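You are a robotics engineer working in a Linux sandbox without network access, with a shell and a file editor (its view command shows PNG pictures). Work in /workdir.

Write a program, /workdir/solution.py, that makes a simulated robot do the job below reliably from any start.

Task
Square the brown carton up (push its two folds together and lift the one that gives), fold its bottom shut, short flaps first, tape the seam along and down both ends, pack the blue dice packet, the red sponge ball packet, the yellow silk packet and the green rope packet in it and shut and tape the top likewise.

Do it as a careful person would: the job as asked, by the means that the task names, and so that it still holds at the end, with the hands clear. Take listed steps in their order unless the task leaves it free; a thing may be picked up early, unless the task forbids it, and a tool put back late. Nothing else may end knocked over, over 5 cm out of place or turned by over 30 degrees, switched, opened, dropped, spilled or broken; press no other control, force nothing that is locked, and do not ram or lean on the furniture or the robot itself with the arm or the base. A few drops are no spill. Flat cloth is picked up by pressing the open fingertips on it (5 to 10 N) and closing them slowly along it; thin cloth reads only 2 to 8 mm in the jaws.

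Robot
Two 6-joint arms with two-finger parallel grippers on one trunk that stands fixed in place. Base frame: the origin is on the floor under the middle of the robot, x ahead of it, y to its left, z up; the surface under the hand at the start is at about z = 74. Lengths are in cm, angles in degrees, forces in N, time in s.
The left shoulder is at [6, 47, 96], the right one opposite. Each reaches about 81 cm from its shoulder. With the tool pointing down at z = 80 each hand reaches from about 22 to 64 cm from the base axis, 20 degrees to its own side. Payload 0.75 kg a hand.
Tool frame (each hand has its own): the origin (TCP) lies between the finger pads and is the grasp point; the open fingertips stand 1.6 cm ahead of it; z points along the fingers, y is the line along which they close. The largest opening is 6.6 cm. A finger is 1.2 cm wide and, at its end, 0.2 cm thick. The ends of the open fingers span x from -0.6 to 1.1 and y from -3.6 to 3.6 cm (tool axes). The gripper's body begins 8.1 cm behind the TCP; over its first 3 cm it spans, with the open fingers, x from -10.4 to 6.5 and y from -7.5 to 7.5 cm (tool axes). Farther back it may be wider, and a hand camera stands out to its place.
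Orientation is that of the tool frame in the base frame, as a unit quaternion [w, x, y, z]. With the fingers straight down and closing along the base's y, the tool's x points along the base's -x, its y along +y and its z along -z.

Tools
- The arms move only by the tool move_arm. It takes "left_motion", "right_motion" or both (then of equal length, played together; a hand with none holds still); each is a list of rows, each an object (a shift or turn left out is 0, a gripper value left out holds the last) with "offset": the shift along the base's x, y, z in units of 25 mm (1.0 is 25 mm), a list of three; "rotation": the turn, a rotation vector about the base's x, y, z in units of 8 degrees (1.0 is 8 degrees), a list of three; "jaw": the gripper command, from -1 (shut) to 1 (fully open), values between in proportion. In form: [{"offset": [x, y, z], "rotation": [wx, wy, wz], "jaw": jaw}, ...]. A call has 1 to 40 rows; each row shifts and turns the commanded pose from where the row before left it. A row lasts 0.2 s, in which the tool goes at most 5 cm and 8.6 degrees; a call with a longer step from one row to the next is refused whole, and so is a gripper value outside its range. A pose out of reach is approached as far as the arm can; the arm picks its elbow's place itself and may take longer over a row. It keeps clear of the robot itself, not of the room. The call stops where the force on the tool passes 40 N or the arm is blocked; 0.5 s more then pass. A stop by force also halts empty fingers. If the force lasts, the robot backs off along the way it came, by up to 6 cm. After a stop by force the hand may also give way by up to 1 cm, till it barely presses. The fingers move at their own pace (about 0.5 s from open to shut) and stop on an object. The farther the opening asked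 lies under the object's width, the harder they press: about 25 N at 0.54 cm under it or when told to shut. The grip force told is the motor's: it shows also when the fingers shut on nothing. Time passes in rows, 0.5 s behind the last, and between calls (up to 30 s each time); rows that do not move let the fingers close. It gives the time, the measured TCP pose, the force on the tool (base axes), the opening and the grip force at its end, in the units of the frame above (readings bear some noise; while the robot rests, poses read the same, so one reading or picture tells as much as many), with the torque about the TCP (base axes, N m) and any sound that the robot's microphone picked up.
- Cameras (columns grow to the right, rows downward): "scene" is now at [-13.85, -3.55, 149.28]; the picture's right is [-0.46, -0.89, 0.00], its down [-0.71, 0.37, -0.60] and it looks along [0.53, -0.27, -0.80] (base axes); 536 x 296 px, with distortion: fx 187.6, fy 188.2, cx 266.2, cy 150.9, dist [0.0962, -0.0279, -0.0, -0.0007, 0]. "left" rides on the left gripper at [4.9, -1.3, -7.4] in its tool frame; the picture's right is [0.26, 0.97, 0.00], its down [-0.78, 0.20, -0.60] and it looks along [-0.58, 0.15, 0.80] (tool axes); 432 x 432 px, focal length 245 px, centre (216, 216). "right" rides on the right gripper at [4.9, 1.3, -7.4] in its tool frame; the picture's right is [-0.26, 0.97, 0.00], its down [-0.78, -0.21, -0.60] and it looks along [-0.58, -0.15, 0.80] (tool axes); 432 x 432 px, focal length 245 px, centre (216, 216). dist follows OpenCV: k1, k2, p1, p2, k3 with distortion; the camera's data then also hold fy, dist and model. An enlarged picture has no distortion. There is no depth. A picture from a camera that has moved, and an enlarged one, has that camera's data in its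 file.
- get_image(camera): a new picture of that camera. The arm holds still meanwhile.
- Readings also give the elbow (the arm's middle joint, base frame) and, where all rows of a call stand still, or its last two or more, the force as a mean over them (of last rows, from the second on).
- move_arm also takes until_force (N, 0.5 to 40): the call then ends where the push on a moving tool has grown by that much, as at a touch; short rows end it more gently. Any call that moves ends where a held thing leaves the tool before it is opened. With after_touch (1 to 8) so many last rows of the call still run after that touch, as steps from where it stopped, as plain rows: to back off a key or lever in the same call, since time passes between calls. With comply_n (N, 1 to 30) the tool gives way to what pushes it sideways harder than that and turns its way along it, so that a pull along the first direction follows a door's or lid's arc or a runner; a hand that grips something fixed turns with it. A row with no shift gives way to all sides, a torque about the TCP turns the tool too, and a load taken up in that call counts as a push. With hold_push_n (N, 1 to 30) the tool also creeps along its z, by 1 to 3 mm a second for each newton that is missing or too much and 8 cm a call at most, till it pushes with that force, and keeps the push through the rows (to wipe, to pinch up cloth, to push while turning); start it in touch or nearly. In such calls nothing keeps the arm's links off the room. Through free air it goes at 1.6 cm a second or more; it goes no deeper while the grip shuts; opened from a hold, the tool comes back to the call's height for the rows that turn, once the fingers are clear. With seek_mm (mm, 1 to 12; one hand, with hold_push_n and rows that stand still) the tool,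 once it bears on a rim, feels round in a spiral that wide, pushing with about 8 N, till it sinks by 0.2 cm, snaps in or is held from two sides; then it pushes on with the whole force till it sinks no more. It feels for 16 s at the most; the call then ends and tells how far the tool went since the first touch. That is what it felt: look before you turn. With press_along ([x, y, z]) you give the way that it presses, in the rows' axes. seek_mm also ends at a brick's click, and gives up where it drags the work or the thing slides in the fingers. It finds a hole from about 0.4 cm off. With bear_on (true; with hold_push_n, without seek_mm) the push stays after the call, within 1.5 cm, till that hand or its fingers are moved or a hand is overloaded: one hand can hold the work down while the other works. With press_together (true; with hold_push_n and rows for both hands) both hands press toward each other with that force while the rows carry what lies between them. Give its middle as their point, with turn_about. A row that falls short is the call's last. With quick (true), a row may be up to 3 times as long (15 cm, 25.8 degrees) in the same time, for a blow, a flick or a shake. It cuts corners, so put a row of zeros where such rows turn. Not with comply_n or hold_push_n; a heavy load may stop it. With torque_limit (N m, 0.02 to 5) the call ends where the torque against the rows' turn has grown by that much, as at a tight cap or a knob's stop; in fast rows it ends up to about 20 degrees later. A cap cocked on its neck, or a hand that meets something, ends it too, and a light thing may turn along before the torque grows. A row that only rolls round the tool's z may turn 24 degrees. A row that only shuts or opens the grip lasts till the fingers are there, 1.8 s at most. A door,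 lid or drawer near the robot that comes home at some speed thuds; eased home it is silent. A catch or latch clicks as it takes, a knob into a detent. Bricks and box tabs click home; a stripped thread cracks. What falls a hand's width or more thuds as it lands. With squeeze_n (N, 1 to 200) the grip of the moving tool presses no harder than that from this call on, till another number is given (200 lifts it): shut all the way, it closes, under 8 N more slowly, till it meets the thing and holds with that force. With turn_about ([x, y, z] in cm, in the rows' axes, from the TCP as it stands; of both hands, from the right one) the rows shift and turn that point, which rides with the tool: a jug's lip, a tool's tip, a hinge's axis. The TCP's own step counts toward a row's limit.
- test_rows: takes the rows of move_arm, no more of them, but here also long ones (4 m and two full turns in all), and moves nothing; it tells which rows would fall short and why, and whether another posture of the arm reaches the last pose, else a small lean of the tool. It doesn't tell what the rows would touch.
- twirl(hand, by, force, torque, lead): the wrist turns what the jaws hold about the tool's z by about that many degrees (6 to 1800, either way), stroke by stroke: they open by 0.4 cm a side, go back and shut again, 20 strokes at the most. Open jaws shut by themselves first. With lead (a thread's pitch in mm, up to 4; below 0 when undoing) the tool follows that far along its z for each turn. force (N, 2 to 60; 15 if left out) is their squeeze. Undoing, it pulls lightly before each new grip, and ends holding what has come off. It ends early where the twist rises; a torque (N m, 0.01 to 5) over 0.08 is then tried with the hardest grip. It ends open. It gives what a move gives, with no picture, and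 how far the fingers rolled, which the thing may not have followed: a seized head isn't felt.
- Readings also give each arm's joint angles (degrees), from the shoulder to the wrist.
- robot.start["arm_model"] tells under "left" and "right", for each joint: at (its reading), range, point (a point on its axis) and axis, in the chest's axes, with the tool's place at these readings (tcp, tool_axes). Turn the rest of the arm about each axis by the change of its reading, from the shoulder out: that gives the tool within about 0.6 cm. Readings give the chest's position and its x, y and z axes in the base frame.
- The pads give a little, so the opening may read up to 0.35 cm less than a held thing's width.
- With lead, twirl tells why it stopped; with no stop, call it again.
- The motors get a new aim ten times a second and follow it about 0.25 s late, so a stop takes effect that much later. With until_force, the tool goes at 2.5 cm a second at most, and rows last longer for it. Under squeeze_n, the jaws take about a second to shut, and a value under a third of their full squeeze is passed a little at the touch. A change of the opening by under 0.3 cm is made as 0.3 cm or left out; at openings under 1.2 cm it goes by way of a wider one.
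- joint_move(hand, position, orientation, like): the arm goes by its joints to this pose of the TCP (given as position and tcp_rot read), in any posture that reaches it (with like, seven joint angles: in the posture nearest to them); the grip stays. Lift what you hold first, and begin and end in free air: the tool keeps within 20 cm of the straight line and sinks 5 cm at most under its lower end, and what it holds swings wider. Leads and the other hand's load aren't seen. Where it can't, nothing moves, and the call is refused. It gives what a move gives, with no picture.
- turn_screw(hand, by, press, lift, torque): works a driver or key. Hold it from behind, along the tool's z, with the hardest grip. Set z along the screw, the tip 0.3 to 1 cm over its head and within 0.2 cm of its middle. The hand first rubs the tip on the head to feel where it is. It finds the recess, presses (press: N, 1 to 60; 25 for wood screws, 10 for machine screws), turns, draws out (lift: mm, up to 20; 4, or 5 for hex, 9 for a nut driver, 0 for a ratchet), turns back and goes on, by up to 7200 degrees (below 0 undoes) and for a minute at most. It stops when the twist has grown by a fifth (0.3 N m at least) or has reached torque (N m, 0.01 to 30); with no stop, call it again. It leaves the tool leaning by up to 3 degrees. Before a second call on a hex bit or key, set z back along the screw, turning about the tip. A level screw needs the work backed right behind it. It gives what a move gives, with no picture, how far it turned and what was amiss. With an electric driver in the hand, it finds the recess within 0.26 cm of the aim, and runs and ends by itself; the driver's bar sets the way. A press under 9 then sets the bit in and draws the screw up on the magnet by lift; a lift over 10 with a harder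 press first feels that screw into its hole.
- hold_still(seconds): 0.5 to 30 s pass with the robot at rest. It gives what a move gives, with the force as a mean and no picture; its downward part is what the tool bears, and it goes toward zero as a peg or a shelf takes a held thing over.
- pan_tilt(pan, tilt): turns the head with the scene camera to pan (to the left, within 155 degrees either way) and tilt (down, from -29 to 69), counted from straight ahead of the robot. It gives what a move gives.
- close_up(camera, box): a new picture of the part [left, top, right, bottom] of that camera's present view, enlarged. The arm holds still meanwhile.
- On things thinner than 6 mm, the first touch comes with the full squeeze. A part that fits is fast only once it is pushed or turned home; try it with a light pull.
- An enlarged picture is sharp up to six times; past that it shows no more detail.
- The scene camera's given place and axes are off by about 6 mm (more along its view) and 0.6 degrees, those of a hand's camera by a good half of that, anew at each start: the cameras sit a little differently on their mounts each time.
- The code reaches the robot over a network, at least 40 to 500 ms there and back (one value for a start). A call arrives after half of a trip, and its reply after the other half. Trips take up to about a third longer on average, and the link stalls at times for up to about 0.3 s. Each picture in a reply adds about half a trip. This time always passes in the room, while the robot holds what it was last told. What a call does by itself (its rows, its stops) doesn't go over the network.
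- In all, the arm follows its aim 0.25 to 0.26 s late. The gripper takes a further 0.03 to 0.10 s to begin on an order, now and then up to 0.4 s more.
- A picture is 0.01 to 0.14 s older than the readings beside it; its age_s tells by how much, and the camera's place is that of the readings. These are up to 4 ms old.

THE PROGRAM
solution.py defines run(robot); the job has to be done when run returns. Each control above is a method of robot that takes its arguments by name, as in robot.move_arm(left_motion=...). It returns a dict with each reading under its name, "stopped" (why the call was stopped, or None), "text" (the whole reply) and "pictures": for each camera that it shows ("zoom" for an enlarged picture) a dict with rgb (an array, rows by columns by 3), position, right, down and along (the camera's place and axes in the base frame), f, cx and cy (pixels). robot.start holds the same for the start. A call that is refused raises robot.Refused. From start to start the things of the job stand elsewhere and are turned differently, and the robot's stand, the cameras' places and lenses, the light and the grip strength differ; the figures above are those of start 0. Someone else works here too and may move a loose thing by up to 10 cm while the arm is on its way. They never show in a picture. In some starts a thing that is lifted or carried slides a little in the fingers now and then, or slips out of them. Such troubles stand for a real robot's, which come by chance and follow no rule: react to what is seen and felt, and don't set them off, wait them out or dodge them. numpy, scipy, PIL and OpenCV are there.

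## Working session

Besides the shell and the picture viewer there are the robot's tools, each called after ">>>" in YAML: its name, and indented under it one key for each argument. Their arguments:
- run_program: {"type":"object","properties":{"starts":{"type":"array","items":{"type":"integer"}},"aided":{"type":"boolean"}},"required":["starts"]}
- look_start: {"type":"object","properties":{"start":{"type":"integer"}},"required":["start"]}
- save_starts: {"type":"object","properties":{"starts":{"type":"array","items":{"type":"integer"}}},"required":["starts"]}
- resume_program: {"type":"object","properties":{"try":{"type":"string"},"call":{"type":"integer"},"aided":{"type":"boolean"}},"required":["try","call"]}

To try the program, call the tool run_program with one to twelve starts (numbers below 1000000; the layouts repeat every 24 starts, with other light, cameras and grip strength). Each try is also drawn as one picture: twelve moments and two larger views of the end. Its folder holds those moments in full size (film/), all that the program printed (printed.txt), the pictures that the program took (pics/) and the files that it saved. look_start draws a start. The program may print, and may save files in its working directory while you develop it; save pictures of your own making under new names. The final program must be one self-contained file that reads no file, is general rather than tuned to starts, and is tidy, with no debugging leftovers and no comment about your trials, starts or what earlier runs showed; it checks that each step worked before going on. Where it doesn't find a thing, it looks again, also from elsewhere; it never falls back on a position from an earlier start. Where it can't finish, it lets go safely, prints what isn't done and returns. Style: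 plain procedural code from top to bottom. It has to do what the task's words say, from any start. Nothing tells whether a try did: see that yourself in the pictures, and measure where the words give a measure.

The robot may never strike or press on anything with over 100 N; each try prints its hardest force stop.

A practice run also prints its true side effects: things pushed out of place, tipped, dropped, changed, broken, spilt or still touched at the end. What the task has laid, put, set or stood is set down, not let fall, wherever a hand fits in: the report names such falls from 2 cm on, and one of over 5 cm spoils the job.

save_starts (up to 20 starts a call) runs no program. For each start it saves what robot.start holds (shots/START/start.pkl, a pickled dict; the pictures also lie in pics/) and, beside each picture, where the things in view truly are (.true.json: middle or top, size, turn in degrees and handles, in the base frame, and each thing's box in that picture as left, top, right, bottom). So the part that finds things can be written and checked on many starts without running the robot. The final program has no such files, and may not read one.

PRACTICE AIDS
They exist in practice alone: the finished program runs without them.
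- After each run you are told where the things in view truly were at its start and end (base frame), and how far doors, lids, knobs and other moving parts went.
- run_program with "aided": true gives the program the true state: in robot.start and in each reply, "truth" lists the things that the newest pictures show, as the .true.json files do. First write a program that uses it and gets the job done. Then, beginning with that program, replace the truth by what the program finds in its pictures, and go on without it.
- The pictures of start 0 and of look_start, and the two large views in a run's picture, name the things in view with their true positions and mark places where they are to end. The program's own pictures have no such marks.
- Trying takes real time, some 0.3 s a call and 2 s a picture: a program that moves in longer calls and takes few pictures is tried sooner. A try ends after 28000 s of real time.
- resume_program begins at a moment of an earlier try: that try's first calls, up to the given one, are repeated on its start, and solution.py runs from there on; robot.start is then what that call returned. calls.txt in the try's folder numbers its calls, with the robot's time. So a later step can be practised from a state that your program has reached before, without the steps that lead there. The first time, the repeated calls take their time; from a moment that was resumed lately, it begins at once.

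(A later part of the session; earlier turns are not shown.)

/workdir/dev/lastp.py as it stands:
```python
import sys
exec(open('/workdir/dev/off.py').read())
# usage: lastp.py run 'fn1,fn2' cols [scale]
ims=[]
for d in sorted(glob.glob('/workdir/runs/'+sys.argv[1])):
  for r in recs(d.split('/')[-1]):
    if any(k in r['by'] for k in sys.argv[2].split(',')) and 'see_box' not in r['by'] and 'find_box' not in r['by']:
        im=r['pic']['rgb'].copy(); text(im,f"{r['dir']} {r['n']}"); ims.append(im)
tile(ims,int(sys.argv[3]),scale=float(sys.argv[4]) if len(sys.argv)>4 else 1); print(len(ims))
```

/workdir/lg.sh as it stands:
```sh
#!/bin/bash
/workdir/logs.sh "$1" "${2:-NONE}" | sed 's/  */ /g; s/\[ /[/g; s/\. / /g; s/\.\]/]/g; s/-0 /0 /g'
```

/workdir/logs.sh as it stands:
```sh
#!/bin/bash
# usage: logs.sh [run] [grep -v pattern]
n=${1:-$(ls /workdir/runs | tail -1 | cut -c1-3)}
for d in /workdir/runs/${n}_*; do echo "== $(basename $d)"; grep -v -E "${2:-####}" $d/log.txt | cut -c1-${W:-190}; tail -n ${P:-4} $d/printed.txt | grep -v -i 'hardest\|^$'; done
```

>>> resume_program:
  try: "103_start0"
  call: 254
  aided: true

```text
start 0: the program ran to its end; ended at 751 s after 188 calls; force stops 0; side effects: post tray was pushed out of place; picture: runs/110_start0/film.png
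truly, at the start (base frame, cm): brown carton middle [41.4, -26.1, 74.2], turned -71.0 degrees; blue dice packet middle [30.9, 4.9, 76.0], turned -96.0 degrees; brown carton inside top [37.2, -27.6, 81.8], turned -71.0 degrees; red sponge ball packet middle [38.2, 9.2, 76.5], turned -101.0 degrees; yellow silk packet middle [43.9, 3.2, 75.8], turned -97.0 degrees; green rope packet middle [50.7, 6.2, 76.3], turned -102.0 degrees; stock tray middle [40.7, 5.8, 74.6], turned -99.0 degrees; brown carton left bottom flap middle [32.3, -25.5, 74.8], turned to 0.0 degrees (shut 90.0, open 0.0); brown carton front bottom flap middle [33.0, -29.0, 74.2], turned to 0.0 degrees (shut 90.0, open 0.0); brown carton left wall middle [40.3, -22.8, 74.8], turned to 2.0 degrees (shut 90.0, open 0.0); brown carton back bottom flap middle [37.9, -43.2, 75.1], turned to 0.0 degrees (shut 90.0, open 0.0); brown carton back wall middle [46.3, -40.3, 75.1], turned to 178.0 degrees (shut 90.0, open 0.0); brown carton left top flap middle [48.3, -20.0, 74.8], turned to 0.0 degrees (shut 90.0, open 0.0); brown carton front top flap middle [49.8, -23.2, 74.2], turned to 0.0 degrees (shut 90.0, open 0.0); brown carton back top flap middle [54.7, -37.4, 75.1], turned to 0.0 degrees (shut 90.0, open 0.0); red tape gun middle [48.2, -57.3, 76.9], turned 7.0 degrees
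truly, at the end (base frame, cm): brown carton middle [40.0, -7.9, 86.6], turned 170.0 degrees; blue dice packet middle [29.9, 10.7, 76.0], turned -92.0 degrees; brown carton inside top [38.7, -15.4, 91.1], turned 170.0 degrees; red sponge ball packet middle [36.9, 15.5, 76.5], turned -97.0 degrees; yellow silk packet middle [42.9, 9.9, 75.8], turned -93.0 degrees; green rope packet middle [49.4, 13.2, 76.3], turned -99.0 degrees; brown carton back wall middle [38.0, -23.1, 86.6], turned to 87.8 degrees (shut 90.0, open 0.0); brown carton back bottom flap middle [38.7, -19.3, 91.7], turned to 89.9 degrees (shut 90.0, open 0.0); red tape gun middle [48.3, -56.9, 76.9], turned 6.0 degrees; brown carton right bottom flap middle [31.8, -14.1, 91.2], turned to 92.1 degrees (shut 90.0, open 0.0); brown carton back top flap middle [38.0, -23.1, 77.8], turned to 0.7 degrees (shut 90.0, open 0.0); brown carton right wall middle [28.0, -13.6, 86.6], turned to 92.2 degrees (shut 90.0, open 0.0); brown carton left bottom flap middle [46.3, -16.9, 91.3], turned to 90.0 degrees (shut 90.0, open 0.0); brown carton front bottom flap middle [39.4, -11.6, 91.7], turned to 89.9 degrees (shut 90.0, open 0.0); brown carton right top flap middle [28.1, -13.6, 78.2], turned to 1.3 degrees (shut 90.0, open 0.0)
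truly, parts that move: brown carton left bottom flap turns from 90 (shut) to 0 (open) degrees: 0 at the start, 0 to 91.1 on the way, 90 at the end; brown carton front bottom flap turns from 90 (shut) to 0 (open) degrees: 0 at the start, 0 to 90.4 on the way, 89.9 at the end; brown carton left wall turns from 90 (shut) to 0 (open) degrees: 2 at the start, 2 to 92.3 on the way, 92.2 at the end; brown carton back bottom flap turns from 90 (shut) to 0 (open) degrees: 0 at the start, 0 to 90.4 on the way, 89.9 at the end; brown carton back wall turns from 90 (shut) to 0 (open) degrees: 178 at the start, 87.7 to 178 on the way, 87.8 at the end; brown carton left top flap turns from 90 (shut) to 0 (open) degrees: 0 at the start, 0 to 0 on the way, 0 at the end; brown carton front top flap turns from 90 (shut) to 0 (open) degrees: 0 at the start, 0 to 2 on the way, 0.2 at the end; brown carton back top flap turns from 90 (shut) to 0 (open) degrees: 0 at the start, 0 to 1.2 on the way, 0.7 at the end
```

```bash
cd /workdir && ./lg.sh 110 | cut -c1-190 | tail -90
```

```text
== 110_start0
[254] 103_start0 gun 0.05
[256] box [38.4 -15.7 91.6] -9 fit 0.49 err [0.1 0.2] 1 skew -3/-3 [90 90 88 90] [93 91 90 90]
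[258] seat [47.1 -0.8 -0.4 -1.2] 73 true tilt 100 est 81.3
[261] [15.5 0 3 ] 3 e[14.5 0.1 1.6] T[13.7 0.5 2 ] l-1 sw48 pry1 g2.17 b[0 0] -10 F[-19 -10 -14] L21 
[263] [15.5 0 3 ] 3 e[14.7 -0.1 1.6] T[14 0.4 1.9] l0 sw48 pry1 g2.17 b[0 0] -10 F[-4 -2 -8] L21 
[264] seat [47.8 -1.1 -0.4 -2.3] 95 true tilt 91 est 89.8
[266] [15 0 0] 3 e[15.5 0.1 0.6] T[14.3 0.5 1.3] l0 sw48 pry1 g2.17 b[0 0] -10 F[4 2 2] L21 
[268] [15 0 -2.5] 3 e[15.5 -0.3 -3.7] T[14.5 0.2 -3 ] l-1 sw48 pry0 g2.17 b[0 0] -10 F[25 14 3] L21 
[270] [15 0 -4.5] 3 e[14.9 -0.2 -5 ] T[13.7 0.1 -4.3] l-1 sw48 pry1 g2.17 b[0 0] -10 F[24 13 1] L20 
[272] [15 0 -6] 3 e[14.9 -0.1 -6.2] T[13.8 0.5 -5.5] l0 sw49 pry0 g2.17 b[0 0] -10 F[23 13 0] L20 
[274] [12.6 0.3 -6 ] 3 e[13.7 0.5 -5.8] T[12.5 0.8 -5 ] l0 sw48 pry1 g2.17 b[0 0] -10 F[22 12 1] L21 
[276] [12.6 0.3 -6 ] 3 e[13.7 0.1 -5.9] T[12.5 0.5 -5.2] l1 sw48 pry1 g2.17 b[0 0] -10 F[21 10 0] L21 
[278] [12.6 0.3 -6 ] 3 e[13.5 0.1 -5.8] T[12.6 0.4 -5.2] l3 sw48 pry0 g2.17 b[0 0] -10 F[21 11 0] L20 
[280] [12.6 0.3 -6 ] 3 e[13.1 -0.2 -5.8] T[12.6 0.1 -5.2] l5 sw48 pry-1 g2.19 b[0 0] -10 F[22 10 0] L20 
[282] [12.6 0.3 -6 ] 3 e[12.4 0 -5.9] T[12.4 0.3 -5.3] l6 sw48 pry-3 g2.23 b[0 0] -10 F[21 9 -2] L21 
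[284] [12.6 0.3 -6 ] 3 e[11.9 0 -5.8] T[12.6 0.6 -5.3] l9 sw49 pry-5 g2.28 b[0 0] -10 F[22 9 -3] L20 
[284] wall [2.2] t=499.5 | l p[34.6 -15.5 93.7] e[0.7 -1.4 2.1] a5.2 F[1.1 -1.2 19.6] g6.58 | r p[51 -16.5 106.8] e[1.4 -0.6 -1.9] a1.8 F[22.8 5.8 -2.6] g2.28
[284] A bbf=90 btf=1 bw=88 fbf=90 ftf=2 lbf=91 ltf=0 lw=92 rbf=93 rtf=0 rw=92 [37.4, -23.5, 86.6] -10.0 90
[286] [12.6 0 -5 ] 3 e[11.4 -0.1 -5.5] T[12.3 0.3 -5 ] l10 sw48 pry-5 g2.29 b[0 0] -10 F[10 4 -10] L20 
[288] [12.6 0 -3.8] 3 e[11.4 0.1 -4 ] T[12.3 0.4 -3.5] l9 sw48 pry-5 g2.29 b[0 0] -10 F[7 3 -11] L20 
[290] [12.6 0 -2.5] 3 e[11.4 0.1 -2 ] T[12.5 0.4 -1.5] l10 sw48 pry-6 g2.31 b[0 0] -10 F[-2 -2 -9] L20 
[292] [12.6 0 -1.2] 3 e[11.3 0.2 -0.2] T[12.2 0.6 0.3] l9 sw48 pry-5 g2.31 b[0 0] -10 F[-9 -5 -10] L20 
[294] [12.6 0 0 ] 6 e[12 0.4 0.3] T[12.2 0.7 0.7] l9 sw48 pry-3 g2.23 b[0 0] -10 F[3 0 -3] L22 
[296] [12.2 0 1 ] 9 e[12.6 0.2 0.3] T[12.1 0.4 0.7] l9 sw48 pry-2 g2.21 b[0 0] -10 F[17 10 2] L22 
[298] [11.4 0 1.6] 12 e[11.2 0.5 1.3] T[9.9 0.6 1.6] l9 sw48 pry1 g2.17 b[0 0] -10 F[17 11 3] L21 
[300] [10.4 0 1.6] 15 e[10.3 0.1 1.6] T[9 0.4 1.9] l12 sw48 pry1 g2.17 b[0 0] -10 F[14 10 2] L22 
[300] rim t=510.3 | l p[34.6 -15.5 93.7] e[0.7 -1.4 2.1] a5.2 F[-3.6 4.9 21.7] g6.58 | r p[46.5 -15.7 114.2] e[0.8 0.6 -1.8] a3.2 F[15.8 7.9 1.7] g2.17
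[300] A bbf=90 btf=1 bw=88 fbf=90 ftf=2 lbf=91 ltf=0 lw=92 rbf=93 rtf=0 rw=92 [37.4, -23.5, 86.6] -10.0 90
[301] seat [46.9 -1.1 -0.5 -2.1] 57 true tilt 90 est 89.1
[303] [10.2 0 1.6] 15 e[10.3 0.3 1.3] T[9.2 0.8 1.5] l14 sw48 pry0 g2.17 b[0 0] -10 F[10 8 6] L21 R
[305] [8.7 0 1.6] 15 e[9.5 0.1 1.3] T[8.1 0.3 1.5] l14 sw47 pry1 g2.17 b[0 0] -10 F[12 6 5] L22 
[307] [7 0 1.6] 15 e[7.2 0 1.2] T[6 0.5 1.5] l13 sw48 pry1 g2.17 b[0 0] -10 F[10 8 6] L22 R
[309] [5.2 0 1.6] 15 e[5.3 0 1.2] T[4 0.1 1.5] l12 sw47 pry1 g2.17 b[0 0] -10 F[10 7 7] L22 R
[318] aside t=533.9 | l p[39.5 -9.9 93.8] e[0.2 -0.2 -0.7] a1.3 F[1.3 -2.3 12.2] g0.0 | r p[41.3 -15.1 113.8] e[0.5 0.3 -2.3] a0.6 F[4.8 3.4 2 ] g2.17
[318] A bbf=90 btf=1 bw=88 fbf=90 ftf=2 lbf=91 ltf=0 lw=92 rbf=93 rtf=0 rw=92 [37.4, -23.5, 86.6] -10.0 90
[319] seat [46.3 -1.4 -0.5 -0.4] 69 true tilt 90 est 89.6
[321] [2.7 0 1.6] 15 e[2.6 -0.1 1 ] T[2.1 0.4 1.5] l14 sw47 pry0 g2.17 b[0 0] -10 F[8 6 6] L12 R
[323] [0.2 0 1.6] 15 e[0.4 0 1 ] T[-0.4 0.4 1.5] l14 sw47 pry1 g2.17 b[0 0] -10 F[8 7 6] L12 R
[325] [-2.3 0 1.6] 15 e[-2 0.1 1 ] T[-2.8 0.3 1.5] l14 sw47 pry1 g2.17 b[0 0] -10 F[8 7 7] L12 R
[327] [-4.8 0 1.6] 15 e[-4.4 0 1 ] T[-5.1 0.3 1.5] l15 sw47 pry1 g2.17 b[0 0] -10 F[7 6 9] L12 R
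[329] [-7.3 0 1.6] 15 e[-7.4 0.1 1 ] T[-7.9 0.3 1.5] l14 sw47 pry0 g2.17 b[0 0] -10 F[5 7 6] L12 R
[331] [-9.8 0 1.6] 15 e[-10 0 1] T[-10.5 0.1 1.5] l14 sw47 pry0 g2.17 b[0 0] -10 F[5 8 8] L12 R
[331] near t=545.2 | l p[39.5 -9.9 93.7] e[0.2 -0.2 -0.7] a1.5 F[0.8 -1.8 12 ] g0.0 | r p[26.5 -12.6 113.8] e[0.5 0.4 -2.6] a0.4 F[6.4 6.6 7.6] g2.17
[331] A bbf=90 btf=1 bw=88 fbf=90 ftf=2 lbf=91 ltf=0 lw=92 rbf=93 rtf=0 rw=92 [37.4, -23.5, 86.6] -10.0 90
[333] >> heard: snap
[343] laid t=582.2 | l p[26.8 50 103.8] e[-0.2 0 -0.2] a0.9 F[1.5 0.2 -0.2] g6.58 | r p[42.9 -59.2 76.3] e[-0.2 0.1 0.1] a0.4 F[-1.9 -0.4 13.1] g2.17
[343] A bbf=90 btf=1 bw=88 fbf=90 ftf=2 lbf=91 ltf=0 lw=92 rbf=93 rtf=0 rw=92 [37.4, -23.5, 86.6] -10.0 90
[349] box [38.4 -15.7 91.6] -9 fit 0.71 err [0.1 0.2] 1 skew -1/-3 [90 90 88 87] [93 91 90 90]
[349] #### ck turn t=594.7
[354] beside [80.8, 71.2] t=607.7 | l p[39.5 -4.9 89.4] e[-0.4 -0.1 -0.6] a0.7 F[1.7 -2.2 4.3] g0.0 | r p[36.8 -25.8 89.7] e[-0.1 -0.2 -0.2] a0.9 F[0.5 -0.6 5.3] g6.57
[355] A bbf=90 btf=1 bw=88 fbf=90 ftf=2 lbf=91 ltf=0 lw=92 rbf=93 rtf=0 rw=92 [37.4, -23.5, 86.6] -10.0 90
[368] slid t=623.9 | l p[28.4 -17.1 89.7] e[-6.8 -2.2 -1.8] a5.8 F[-14.2 5.9 1.9] g0.0 | r p[45.3 -23.7 89.7] e[2.9 -4 -0.4] a3.2 F[18 -6.6 2.4] g6.57
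[369] A bbf=90 btf=1 bw=88 fbf=90 ftf=1 lbf=91 ltf=0 lw=92 rbf=92 rtf=0 rw=92 [45.4, -21.3, 86.6] 60.0 90
[373] box [38.8 -17.2 91.6] -119 fit 0.97 err [0.2 0.1] 0 skew -0/-2 [90 90 87 86] [91 92 90 90]
[378] beside [60.9, 91.1] t=645.7 | l p[45.2 -4.5 89.5] e[-0.2 0 -0.6] a0.8 F[1.8 -2.7 3.9] g0.0 | r p[32 -29.3 89.7] e[-0.2 0.1 -0.1] a0.6 F[-0.1 1 6.5] g6.57
[379] A bbf=90 btf=0 bw=88 fbf=90 ftf=1 lbf=91 ltf=0 lw=92 rbf=92 rtf=1 rw=92 [45.5, -20.8, 86.6] 61.0 90
[395] slid t=668.2 | l p[29.6 -12.1 89.5] e[0 0.5 -1.2] a1.1 F[-4.3 14.9 1.5] g0.0 | r p[50.5 -23.5 89.6] e[0.4 -1.1 -0.7] a1.8 F[-9.8 -5 -0.3] g6.55
[396] A bbf=90 btf=1 bw=88 fbf=90 ftf=1 lbf=90 ltf=0 lw=92 rbf=92 rtf=2 rw=92 [49.2, -7.3, 86.7] 124.0 90
[401] box [43.6 -11.9 91.6] -54 fit 0.87 err [0.3 0 ] 1 skew -2/-3 [90 90 86 85] [90 90 86 90]
[402] box [43.6 -11.8 91.6] -55 fit 0.93 err [0.3 0.1] 0 skew -2/-3 [90 90 87 86] [90 90 87 90]
[407] beside [125.2, 26.8] t=694.6 | l p[35.4 0.2 89.4] e[0.1 0.2 -0.5] a1.0 F[-0.1 0.3 4.4] g0.0 | r p[51.6 -23.2 89.8] e[0 -0.3 -0.3] a0.9 F[0.3 0.2 4.9] g6.57
[408] A bbf=90 btf=1 bw=88 fbf=90 ftf=1 lbf=90 ltf=0 lw=92 rbf=92 rtf=2 rw=92 [49.4, -7.2, 86.6] 125.0 90
[416] slid t=705.5 | l p[28.4 -12.7 89.5] e[-3 -0.7 -1.5] a3.2 F[-9.3 10.6 2 ] g0.0 | r p[50.3 -23.5 89.4] e[1.4 -2.1 -1 ] a3.8 F[21.9 3.6 3.1] g6.6
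[417] A bbf=90 btf=1 bw=88 fbf=90 ftf=1 lbf=90 ltf=0 lw=92 rbf=92 rtf=1 rw=92 [43.3, -5.0, 86.7] 164.0 90
[422] box [42.4 -11.6 91.6] -19 fit 0.94 err [0.5 0.2] 0 skew -3/-2 [90 90 87 87] [90 92 87 90]
[423] box [42.4 -11.7 91.6] -19 fit 0.96 err [0.5 0.2] 0 skew -3/-2 [90 90 86 87] [90 92 86 90]
[428] beside [70.9, 9.1] t=731.2 | l p[45.4 -1.4 89.5] e[0 0.2 -0.6] a0.9 F[2.4 -0.4 5.5] g0.0 | r p[39 -21.3 89.6] e[0 -0.2 -0.4] a0.8 F[1.3 0.9 3.9] g6.57
[429] A bbf=90 btf=1 bw=88 fbf=90 ftf=1 lbf=90 ltf=0 lw=92 rbf=92 rtf=1 rw=92 [44.1, -4.5, 86.6] 161.0 90
[436] slid t=740.0 | l p[42 -5.8 88.3] e[3.4 3.2 -3.5] a5.1 F[0.6 11.5 -6.9] g0.0 | r p[38.7 -23.2 89.4] e[0.2 -1.6 -1.7] a3.0 F[5.2 -4.1 -6.9] g6.57
[437] A bbf=90 btf=1 bw=88 fbf=90 ftf=0 lbf=90 ltf=0 lw=92 rbf=92 rtf=1 rw=92 [41.5, -7.2, 86.7] 168.0 90
[441] box [39.5 -15.3 91.6] -9 fit 0.76 err [0.5 0.2] 1 skew -2/-3 [90 90 86 87] [90 92 90 90]
[442] tape_shows False
```

```bash
cd /workdir && python3 dev/lastp.py '110*' DBG,tape_shows 4
```

```text
9
```

View /workdir/view/a.png

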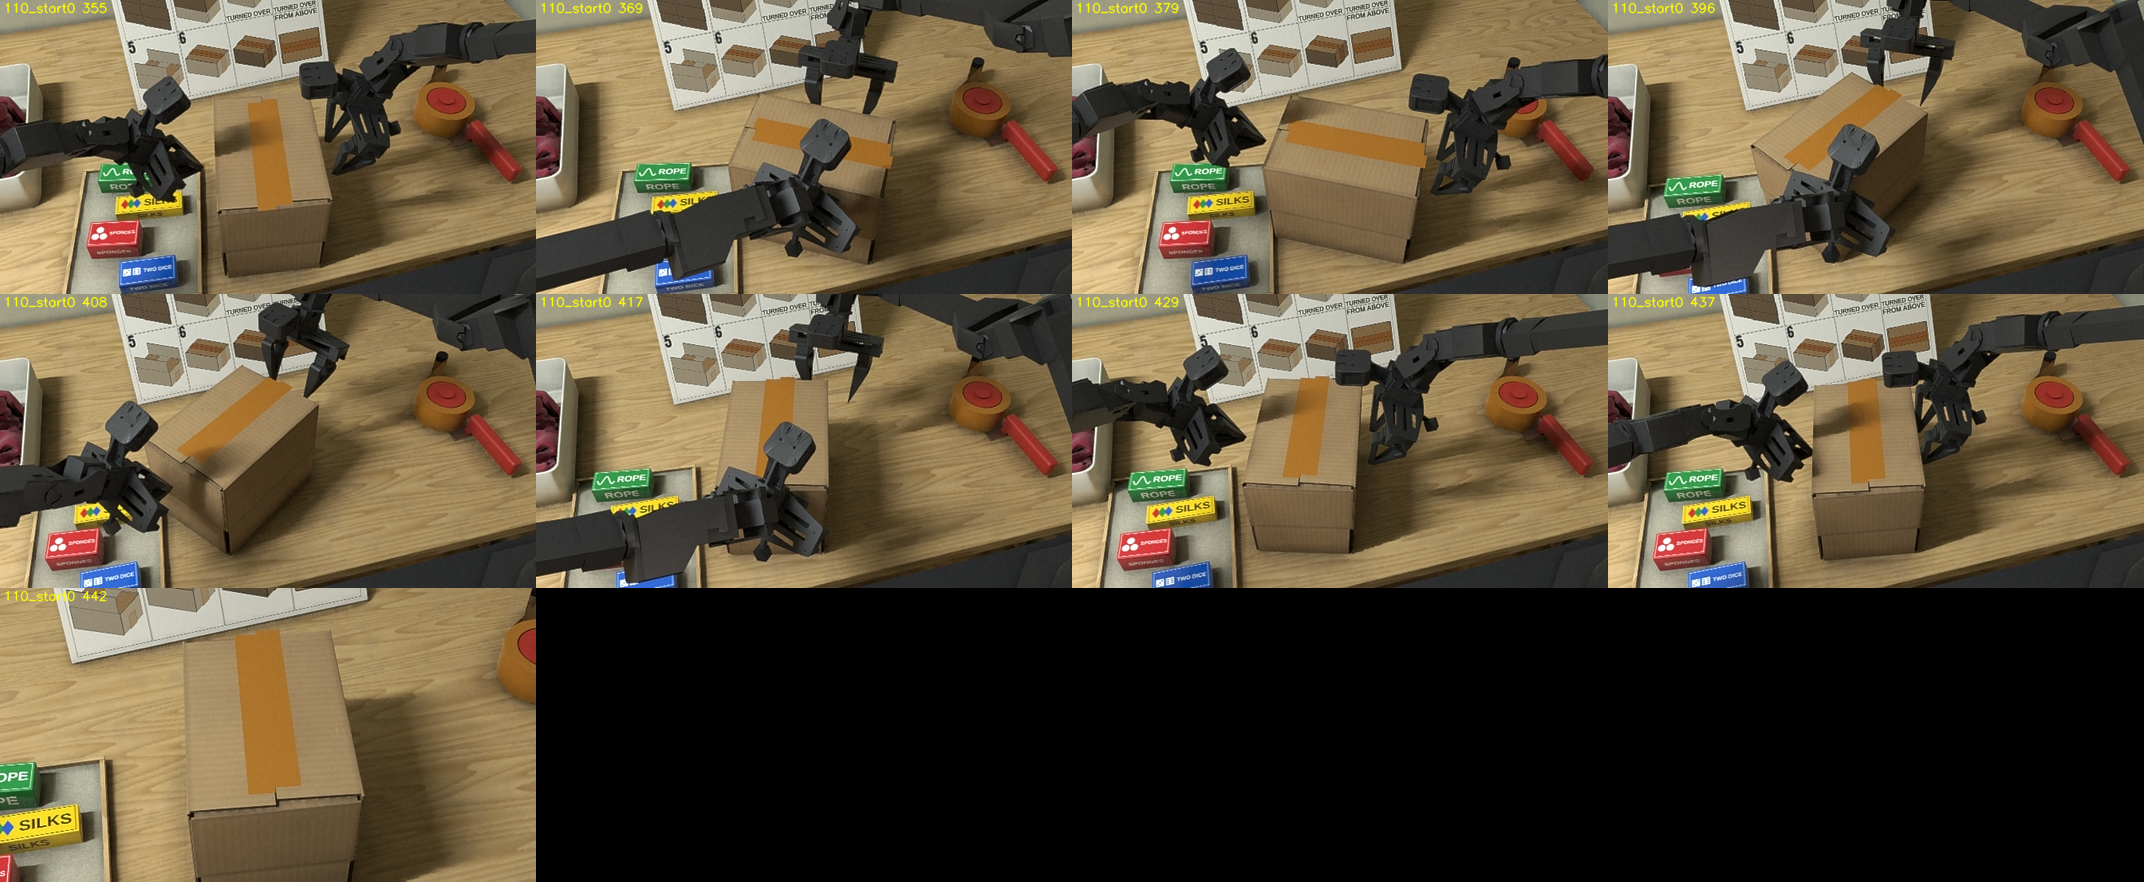

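```bash
cd /workdir && sed -n '/^def roll_along/,$p' /tmp/src_before_turn/70_tape.py; ls runs | tail -14
```

```text
def roll_along(way, gain=0.6, **options):
    """Leads the roller through (place, lean, push), square to the box, and gives how often the tape ran off the roll.

    The push aims beyond a wall. In that direction the soft wrist is left to give way, which presses the roller on.
    """
    _, u, w = box_axes()
    rips = 0
    for place, lean, push in way:
        p, R = roller_at(place + u * push, lean)
        move(right=tool_at(place + u * push + S['lag'], turned(S['twist']) @ R, S['grip'][0]), step=0.6, turn=2.5, **options)
        rips += heard('rip')
        miss, askew = place - roller(), rotvec(R @ pose('right')[1].T)
        if push:
            miss = u * (u @ (p - pose('right')[0])) + w * (w @ miss) / 2 + Z * miss[2]
            askew -= w * (w @ askew)
        S['lag'] = np.clip(S['lag'] + gain * miss * (FLAT if options else 1), -4, 4)
        S['twist'] = np.clip(S['twist'] + gain * askew, -12, 12)
        DBG_ROLL(place, lean, S['lag'])
    return rips


def hold_beside_seam():
    rim, u, w = box_axes()

    def at(height):
        return tool_at(rim + w * 5.5 + Z * (height + 0.2), tilted(heading(-75), 50), finger_front(0)) + (0,)

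    relax('left')
    shift(left=Z * 4, step=0.7)
    follow(left=[at(z) for z in (4, 3, 2, 1, 0.3)], point=TIPS, gain=0.6, step=0.8)
    bear_down('left', 18)


def start_tape(lane, push):
    """Starts the tape halfway down the far end and rolls up to the rim. True if it ran all the way."""
    rim, u, w = box_axes()

    def at(along, height, aside=0.0):
        return rim + u * along + w * (lane + aside) + Z * height

    move(right=roller_at(at(15.5, 3), 8), step=2, still=2)
    roll_along([(at(15.5, 3), 8, 0)] * 2)
    measure_gun()
    roll_along([(at(15, z, 0.6), 8, 0) for z in (0, -2.5, -4.5, -5.6)])
    roll_along([(at(12.6, -5.6, 0.6), 8, k) for k in (1, -0.1, -push / 2, -push)])
    DBG('wall')
    return roll_along([(at(12.6, z), 8, -push) for z in (-4.2, -2.7, -1.2)]) == 3


def lay_tape():
    """Rolls one strip up the far end, along the seam and down the near end, and snaps it off."""
    see_box()
    rim, u, w = box_axes()
    press = {'hold_push_n': 5, 'press_along': [0, 0, -1]}

    def at(along, height):
        return rim + u * along + Z * height

    S.update(lag=np.zeros(3), twist=np.zeros(3))
    travel(right=roller_at(at(15, 4) - w * 18, 8), step=2, turn=5)
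    measure_gun()
    for lane, push in ((0, 1.9), (0.5, 2.4), (-0.6, 2.4), (0, 3)):
        started = start_tape(lane, push)
        if started or push == 3:
            break
        S['lag'] *= Z
        roll_along([(at(16, z), 8, 0) for z in (-1, 5, 11)], gain=0)
    rim = rim + u * np.clip((roller() - rim) @ u - 12.3, -1.5, 1.5)
    roll_along([(at(12.6, 0), 10, -1.3)])
    S['lag'] -= w * (w @ S['lag']) / 2
    roll_along([(at(12.4, 1), 12, -0.2), (at(11.8, 1.6), 14, 0), (at(10.8, 1.6), 15, 0)])
    DBG('rim')
    measure_gun()
    roll_along([(at(x, 1.6), 15, 0) for x in (9.5, 7.5, 5.2)], **press)
    hold_beside_seam()
    DBG('aside')
    measure_gun()
    roll_along([(at(x, 1.6), 15, 0) for x in np.linspace(2.6, -10.4, 6)], **press)
    DBG('near')
    S['lag'][2] = aim('right')[0][2] + (aim('right')[1] @ S['grip'][0] - roller())[2]
    roll_along([(at(x, z), lean, 0) for x, z, lean in ((-11.8, 1.5, 18), (-12.8, 1.4, 25), (-13.3, 1.1, 35),
                                                       (-13.6, 0.7, 47), (-13.7, 0.3, 59), (-13.6, 0, 69))])
    S['twist'] = S['twist'] + Z * 3
    roll_along([(at(x, -0.1), 69, 0) for x in (-12.7, -11.7)], gain=0)
    DBG('over')
    roll_along([(at(-11.7, z), 69, 0) for z in (-0.1, -0.3, -1.2, -2.2, -3.2)], gain=0, still=3,
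               hold_push_n=6, press_along=u.tolist())
    DBG('down')
    shift(right=-u * 4, step=0.7)
    shift(right=Z * 6 - w * 8, step=0.7)
    shift(right=Z * 8 - w * 8, step=1)
    reset_aim('right')
    relax('left')
    shift(left=Z * 6, step=1)
    park('left')
    S['busy'] = {'right'}
    DBG('taped')
    return started


def tape_shows():
    """Whether the tape lies all along the seam and down the near end."""
    see_box()
    rim, u, _ = box_axes()
    cam = look_at(rim - u * 3, 14)
    orange = colours(cam['rgb'])['orange']
    seam = np.linspace(rim + u * 10.3, rim - u * 10.8, 40) + Z * 0.2
    tail = np.linspace(rim - Z, rim - Z * 4.2, 8) - u * 11.4
    return all((sample(orange, project(cam, points)) > 0.4).mean() > 0.9 for points in (seam, tail))


def tape_seam():
    """Tapes the flaps that the left hand holds down, and lays a second strip where the first has gaps."""
    take_gun()
    for attempt in range(3):
        if attempt:
            hold_long_flaps()
        taped = lay_tape() and tape_shows()
        if taped:
            break
    put_gun_back()
    if not taped:
        raise Trouble('the tape does not stick all the way')
    S['box']['taped'] = True
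    see_box()
100_start4
101_start4
102_start0
102_start21
102_start4
102_start7
103_start0
104_start0
105_start0
106_start0
107_start0
108_start0
109_start0
110_start0
```

```bash
cd /workdir && for r in 103 104 105 106 107 108; do echo "== $r"; ./lg.sh $r | grep -E '^\[[0-9]+\] \[1[12]\.[0-9] ' | cut -c1-140 | head -16; done
```

```text
== 103
[273] [12.6 0.6 -5.6] 8 e[13.7 0.7 -5.3] T[12.8 1 -4.6] l6 sw48 pry1 g2.17 b[0 0] -10 F[19 11 0] L8 
[275] [12.6 0.6 -5.6] 8 e[13.5 0.1 -5.5] T[12.5 0.5 -4.8] l7 sw48 pry1 g2.17 b[0 0] -10 F[19 9 -3] L8 
[277] [12.6 0.6 -5.6] 8 e[13.1 0 -5.3] T[12.6 0.6 -4.7] l9 sw49 pry-1 g2.17 b[0 0] -10 F[21 10 -1] L9 
[279] [12.6 0.6 -5.6] 8 e[12.2 -0.1 -5.3] T[12.5 0.3 -4.7] l11 sw48 pry-2 g2.21 b[-0.3 -0.1] -10 F[20 9 -2] L9 
[281] [12.6 0 -4.2] 8 e[11.6 -0.4 -4.7] T[12.3 0.1 -4.1] l10 sw48 pry-1 g2.21 b[-0.9 -0.1] -10 F[8 3 -10] L8 R
[283] [12.6 0 -2.7] 8 e[11.6 -0.2 -3 ] T[12.5 0.2 -2.4] l11 sw48 pry-2 g2.21 b[-0.9 -0.1] -10 F[8 3 -11] L7 
[285] [12.6 0 -1.2] 8 e[11.6 0 -0.8] T[12.4 0.3 -0.2] l11 sw48 pry-2 g2.21 b[-0.9 -0.1] -10 F[3 1 -10] L9 
[287] [11.9 0 0 ] 10 e[11 0.4 0.4] T[11.9 0.8 1 ] l12 sw48 pry-2 g2.21 b[-0.9 -0.1] -10 F[17 9 2] L9 
[289] [11.7 0 1 ] 12 e[11.3 0.2 0.5] T[11.7 0.6 1 ] l11 sw48 pry-1 g2.19 b[-0.9 -0.1] -10 F[9 5 -6] L8 
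[291] [11.1 0 1.6] 14 e[11.1 0.4 1.8] T[11.1 0.8 2.3] l12 sw48 pry0 g2.17 b[-0.9 -0.1] -10 F[17 11 2] L9 
== 104
[276] [12.6 0 -5.8] 8 e[12.2 -0.5 -5.6] T[12.4 -0.1 -5 ] l13 sw48 pry-3 g2.25 b[0 0] -10 F[19 9 -1] L17 
[278] [12.6 0 -4.6] 8 e[12 -0.5 -4.9] T[12.4 -0.1 -4.3] l13 sw48 pry-4 g2.25 b[0 0] -10 F[6 2 -11] L17 R
[280] [12.6 0 -3.4] 8 e[12 -0.3 -3.7] T[12.5 0 -3 ] l14 sw48 pry-4 g2.26 b[0 0] -10 F[7 2 -11] L16 R
[282] [12.6 0 -2.2] 8 e[11.9 -0.3 -2.3] T[12.4 0.3 -1.7] l14 sw49 pry-4 g2.26 b[0 0] -10 F[10 3 -9] L18 
[284] [12.6 0 -1 ] 8 e[11.9 -0.1 -0.8] T[12.6 0.2 -0.2] l14 sw48 pry-5 g2.26 b[0 0] -10 F[5 1 -10] L18 
[300] [12.6 0 -5.8] 8 e[11.7 -0.6 -5.6] T[12.5 0 -5 ] l15 sw49 pry-5 g2.29 b[0 0] -10 F[20 9 -2] L17 
[302] [12.6 0 -4.6] 8 e[11.3 -0.8 -5.1] T[12.5 -0.1 -4.5] l15 sw49 pry-6 g2.33 b[0 0] -10 F[10 3 -11] L18 
[304] [12.6 0 -3.4] 8 e[11.3 -0.5 -3.4] T[12.5 0.4 -2.7] l16 sw50 pry-6 g2.31 b[0 0] -10 F[10 3 -11] L18 R
[306] [12.6 0 -2.2] 8 e[11.3 -0.4 -1.9] T[12.5 0.5 -1.2] l16 sw50 pry-6 g2.31 b[0 0] -10 F[6 0 -11] L16 R
[308] [12.6 0 -1 ] 8 e[11.1 0.1 -0.4] T[12.2 1 0.3] l16 sw50 pry-6 g2.31 b[0 0] -10 F[2 -2 -8] L17 
[324] [12.6 0 -5.8] 8 e[10.6 -0.7 -5.3] T[12.3 0.3 -4.9] l15 sw52 pry-5 g2.33 b[-0.6 0 ] -9 F[20 10 -3] L18 
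[326] [12.6 0 -4.6] 8 e[10.6 -1 -5 ] T[12.7 0.2 -4.5] l17 sw52 pry-6 g2.33 b[-0.6 -0.1] -9 F[13 5 -10] L19 
[328] [12.6 0 -3.4] 8 e[10.4 -0.6 -3.5] T[12.4 0.4 -2.9] l17 sw52 pry-6 g2.33 b[-0.6 -0.1] -9 F[9 2 -12] L18 R
[330] [12.6 0 -2.2] 8 e[10.4 -0.6 -2.3] T[12.5 0.4 -1.8] l17 sw52 pry-6 g2.31 b[-0.6 -0.1] -9 F[13 4 -9] L18 
[332] [12.6 0 -1 ] 8 e[10.3 -0.3 -0.9] T[12.4 0.6 -0.3] l17 sw51 pry-6 g2.31 b[-0.6 -0.1] -9 F[9 2 -11] L18 R
[348] [12.6 0 -5.8] 3 e[10.7 -0.7 -5.4] T[12.4 0 -5 ] l9 sw52 pry-6 g2.29 b[-0.6 -0.1] -9 F[23 10 -1] L17 
== 105
[274] [12.6 0.6 -5.6] 8 e[13.8 0.7 -5.2] T[12.4 1.1 -4.5] l5 sw48 pry1 g2.17 b[0 0] -10 F[18 11 -1] L21 
[276] [12.6 0.6 -5.6] 8 e[13.7 0.2 -5.4] T[12.4 0.7 -4.7] l7 sw48 pry1 g2.17 b[0 0] -10 F[20 10 0] L21 
[278] [12.6 0.6 -5.6] 8 e[13 0.1 -5.3] T[12.4 0.6 -4.7] l10 sw48 pry-1 g2.19 b[0 0] -10 F[20 9 -1] L21 
[280] [12.6 0.6 -5.6] 8 e[11.9 0 -5.3] T[12.4 0.6 -4.7] l14 sw49 pry-4 g2.28 b[0 0] -10 F[18 9 -1] L20 R
[282] [12.6 0 -4.2] 8 e[11.4 -0.3 -4.6] T[12.5 0.2 -3.7] l16 sw48 pry-6 g2.31 b[0 0] -10 F[15 7 -6] L21 
[284] [12.6 0 -2.7] 8 e[11.4 -0.1 -2.9] T[12.6 0.3 -2.2] l16 sw48 pry-6 g2.31 b[0 0] -10 F[7 2 -11] L20 
[286] [12.6 0 -1.2] 8 e[11.4 -0.1 -1.1] T[12.4 0.3 -0.4] l15 sw48 pry-6 g2.31 b[0 0] -10 F[7 1 -11] L21 
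[288] [11.7 0 0 ] 10 e[10.9 0.3 0.1] T[11.9 0.9 0.8] l16 sw49 pry-6 g2.31 b[0 0] -10 F[8 3 -5] L20 
[290] [11.5 0 1 ] 12 e[11.1 0.4 1.1] T[10.1 0.5 1.5] l10 sw47 pry0 g2.17 b[0 0] -10 F[3 2 -7] L21 R
== 106
== 107
== 108
```

```bash
cd /workdir && ./lg.sh 104 | cut -c1-140 | awk -F'[][]' '$2>=340' | head -30; echo; ./lg.sh 105 | cut -c1-140 | awk -F'[][]' '$2>=288' | head -12;  for r in 106 107 108; do ./lg.sh $r | cut -c1-140 | head -12; done; sed -n 1,60p src/20_see.py | grep -n GUN; grep -n '^GUN' -A2 src/20_see.py
```

```text
[342] >> heard: snap
[346] push 4 3
[348] [12.6 0 -5.8] 3 e[10.7 -0.7 -5.4] T[12.4 0 -5 ] l9 sw52 pry-6 g2.29 b[-0.6 -0.1] -9 F[23 10 -1] L17 
[350] [12.6 0 -4.6] 3 e[10.8 -0.9 -5 ] T[12.4 -0.1 -4.7] l10 sw52 pry-6 g2.29 b[-0.6 -0.1] -9 F[11 3 -10] L18 R
[352] [12.6 0 -3.4] 3 e[10.6 -0.8 -3.5] T[12.4 0 -3.2] l11 sw53 pry-6 g2.33 b[-0.6 -0.1] -9 F[12 3 -11] L17 R
[354] [12.6 0 -2.2] 3 e[10.5 -0.5 -2 ] T[12.5 0.1 -1.6] l11 sw52 pry-7 g2.33 b[-0.6 -0.1] -9 F[10 2 -9] L17 R
[356] [12.6 0 -1 ] 3 e[10.5 -0.3 -1 ] T[12.6 0.3 -0.6] l12 sw52 pry-7 g2.33 b[-0.6 -0.1] -9 F[8 1 -10] L18 

[288] [11.7 0 0 ] 10 e[10.9 0.3 0.1] T[11.9 0.9 0.8] l16 sw49 pry-6 g2.31 b[0 0] -10 F[8 3 -5] L20 
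[290] [11.5 0 1 ] 12 e[11.1 0.4 1.1] T[10.1 0.5 1.5] l10 sw47 pry0 g2.17 b[0 0] -10 F[3 2 -7] L21 R
[292] [10.9 0 1.6] 14 e[10.8 0.4 1.7] T[9.6 0.7 2.1] l11 sw48 pry1 g2.17 b[0 0] -10 F[15 10 3] L21 
[294] [9.9 0 1.6] 15 e[9.9 0.3 1.7] T[8.8 0.3 2 ] l13 sw47 pry0 g2.17 b[0 0] -10 F[14 10 2] L21 
[294] rim
[295] seat [46.6 -1.1 -0.5 -1.7] 55 true tilt 89 est 88.8
[297] [8.6 0 1.6] 15 e[8.6 -0.1 1.2] T[7.5 0.5 1.5] l13 sw48 pry1 g2.17 b[0 0] -10 F[14 10 2] L21 
[299] [6.6 0 1.6] 15 e[7.1 0.2 1.3] T[5.9 0.9 1.5] l14 sw48 pry1 g2.17 b[0 0] -10 F[12 8 5] L21 R
[301] [4.3 0 1.6] 15 e[5.2 0.2 1.3] T[4.2 0.8 1.5] l15 sw48 pry1 g2.17 b[0 0] -10 F[9 6 8] L22 
[309] aside
[310] seat [46.4 -1.3 -0.5 -0.2] 61 true tilt 91 est 89.1
[312] [1.7 0 1.6] 15 e[2.1 0.4 1 ] T[1.6 0.6 1.5] l15 sw47 pry0 g2.17 b[0 0] -10 F[8 6 9] L21 R
== 106_start0
 File "solution.py", line 1847, in from_picture
 s, d = pickle.load(open(sorted(glob.glob(f'/workdir/runs/{run:03d}_*/ck_*.pkl'))[0], 'rb'))
 ~~~~~~~~~~~~~~~~~~~~~~~~~~~~~~~~~~~~~~~~~~~~~~~~~~~~~~~~^^^
IndexError: list index out of range
== 107_start0
[341] case -1 0.4 69
[353] |[-12.7 0.3 -2.2] l66 p3 g2.21 |[-12.8 -0.3 -3.3] l62 p6 g2.28 |[-12.8 -0.6 -4.2] l59 p9 g2.35 [0 0] -13.0 93
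[356] case -1 0.4 78
[358] |[-14.9 -0.9 -4.1] l69 p9 g2.35 [0 0] -14.0 93
[361] case -1 0.4 58
[363] |[-15.6 -1.2 -3.5] l49 p9 g2.35 [0 0] -16.0 91
[366] case -3 0.4 69
[368] |[-15 -1.4 -5.9] l61 p9 g2.35 [0 0] -15.0 92
[371] case -3 1.4 69
[373] |[-15.2 -0.2 -5.9] l60 p9 g2.35 [0 0] -15.0 92
[374] >> heard: snap
== 108_start0
[338] [46.4 -1.3 -0.5 -0.2]
[342] e[-12.9 0.7 -0.9] T[-13.6 0.3 -1 ] l68 sw46 p1 g2.17 F[-2.3 1.2 -5.3] [0 0]
[344] e[-12.5 0.8 -1 ] T[-13.2 0.4 -1.2] l68 sw46 p1 g2.17 F[-7.8 6.8 -7.6] [0 0]
[346] e[-11.9 0.8 -1.1] T[-12.8 0.6 -1.3] l68 sw46 p1 g2.17 F[-9.3 7.5 -8.1] [0 0]
[348] e[-11.8 1.1 -1.1] T[-12.7 0.8 -1.4] l67 sw46 p1 g2.17 F[-10 7.1 -8 ] [0 0]
[350] e[-11.5 1.1 -1.2] T[-12.8 0.6 -2.1] l65 sw45 p3 g2.21 F[-11.6 7.4 -7.8] [0 0]
[352] e[-11.1 1.3 -1 ] T[-12.9 0.6 -2.5] l62 sw44 p5 g2.26 F[-10.5 7.6 -8.5] [0 0]
[354] e[-10.5 1.3 -0.4] T[-12.7 0.5 -2.6] l59 sw44 p8 g2.34 F[-10.4 7.5 -7.6] [0 0]
[356] e[-10.3 1.4 0.3] T[-12.7 0.2 -2.2] l58 sw42 p9 g2.38 F[-8.8 5 -10.7] R [0 0]
[358] e[-10 1.6 0.6] T[-12.8 0.2 -2.1] l56 sw41 p10 g2.42 F[-11 6.6 -8.4] [0 0]
[360] e[-9.7 1.7 0.9] T[-12.8 0.2 -2.1] l54 sw41 p11 g2.48 F[-12.5 5.3 -9.1] [0 0]
19:GUN_HANDLE = block((-15.35, -3.3), (-2.9, -0.7), (-1.5, 1.5))
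20:GUN_HUB = drum(3.5, 0.75, 3.7, (2.5,))
21:GUN_ROLL = drum(3.5, 0.75, 5.5, (-2.4, 2.4))
22:GUN_ROLLER = vec(14.1, -5.0, 0)
23:GUN_TAPE = np.vstack([drum(14.1, -5.0, 1.25, (-2.4, 2.4)), block((7.6,), (4.4,), (-2.4, 2.4))])
24:GUN_HEIGHT = TABLE + 2.9
19:GUN_HANDLE = block((-15.35, -3.3), (-2.9, -0.7), (-1.5, 1.5))
20:GUN_HUB = drum(3.5, 0.75, 3.7, (2.5,))
21:GUN_ROLL = drum(3.5, 0.75, 5.5, (-2.4, 2.4))
22:GUN_ROLLER = vec(14.1, -5.0, 0)
23:GUN_TAPE = np.vstack([drum(14.1, -5.0, 1.25, (-2.4, 2.4)), block((7.6,), (4.4,), (-2.4, 2.4))])
24:GUN_HEIGHT = TABLE + 2.9
25-
26-
```

```bash
cd /workdir && cat dev/off.py | head -70
```

```text
# offline helpers
import sys,glob,pickle,os,io
sys.path.insert(0,'/workdir/dev')
for _f in sorted(glob.glob('/workdir/src/*.py')): exec(compile(open(_f).read(),_f,'exec'))
np.set_printoptions(precision=2,suppress=True,linewidth=200)
from PIL import Image
def recs(d,**flt):
    out=[]
    for f in sorted(glob.glob(f'/workdir/runs/{d}/p[0-9]*.pkl')):
        r=pickle.load(open(f,'rb')); r['dir']=f.split('/')[-2]
        if all((v in r[k] if k=='by' else r.get(k)==v) for k,v in flt.items()): out.append(r)
    return out
def use(r):
    S.update(r['S']); S['reply']=r['reply']
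    return camera(r['pic'],S['lens']) if r['cam']=='scene' else r['pic']
def tile(ims,cols,out='/workdir/view/a.png',scale=1):
    h=max(i.shape[0] for i in ims); w=max(i.shape[1] for i in ims); rows=-(-len(ims)//cols)
    M=np.zeros((rows*h,cols*w,3),np.uint8)
    for k,i in enumerate(ims):
        if i.ndim==2: i=np.repeat(i[...,None],3,2)
        M[k//cols*h:k//cols*h+i.shape[0],k%cols*w:k%cols*w+i.shape[1]]=np.clip(i,0,255)
    if scale!=1: M=cv2.resize(M,None,fx=scale,fy=scale,interpolation=cv2.INTER_AREA if scale<1 else cv2.INTER_CUBIC)
    Image.fromarray(M).save(out)
def line(im,cam,P,col=(0,255,0),closed=False,k=1):
    uv=project(cam,np.array(P))*k+(k-1)/2
    cv2.polylines(im,[np.round(uv*16).astype(np.int32)],closed,col,1,cv2.LINE_AA,4)
def text(im,s,col=(255,255,0),at=(3,12)):
    cv2.putText(im,str(s),at,cv2.FONT_HERSHEY_SIMPLEX,.42,col,1,cv2.LINE_AA)

def offcal(R):
    global look_at
    keep=look_at; views=[]
    for r in R:
        h=r['tag'] if r['tag'] in HANDS else None
        if 'sight' in r['by']: h=min(HANDS,key=lambda h:abs(r['reply'][h+'_position'][2]-89))
        if h:
            cam=use(r); look_at=lambda *a:cam; views.append(sight(h))
    look_at=keep
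    return fit_errors(views)

def tgun(r):
    g = r['T']['red tape gun']; G = vec(*g['centre']); d = G - vec(*g['handles'][0]); y = -pose('right')[1][:, 1]
    n = unit(np.cross(d, y)); gx = rot(n, -np.degrees(np.arctan2(1.8, 9.3))) @ unit(d); gy = np.cross(n, gx)
    return G, np.column_stack([gx, gy, n])

def tgun2(r):
    g = r['T']['red tape gun']; G = vec(*g['centre']); d = unit(G - vec(*g['handles'][0])); n0 = tgun(r)[1][:, 2]
    n = min((rot(d, a) @ n0 for a in np.arange(-25, 25, 0.25)), key=lambda n: abs(n[2] - cosd(g['tilt'])))
    gx = rot(n, -np.degrees(np.arctan2(1.8, 9.3))) @ d
    return G, np.column_stack([gx, np.cross(n, gx), n])
```

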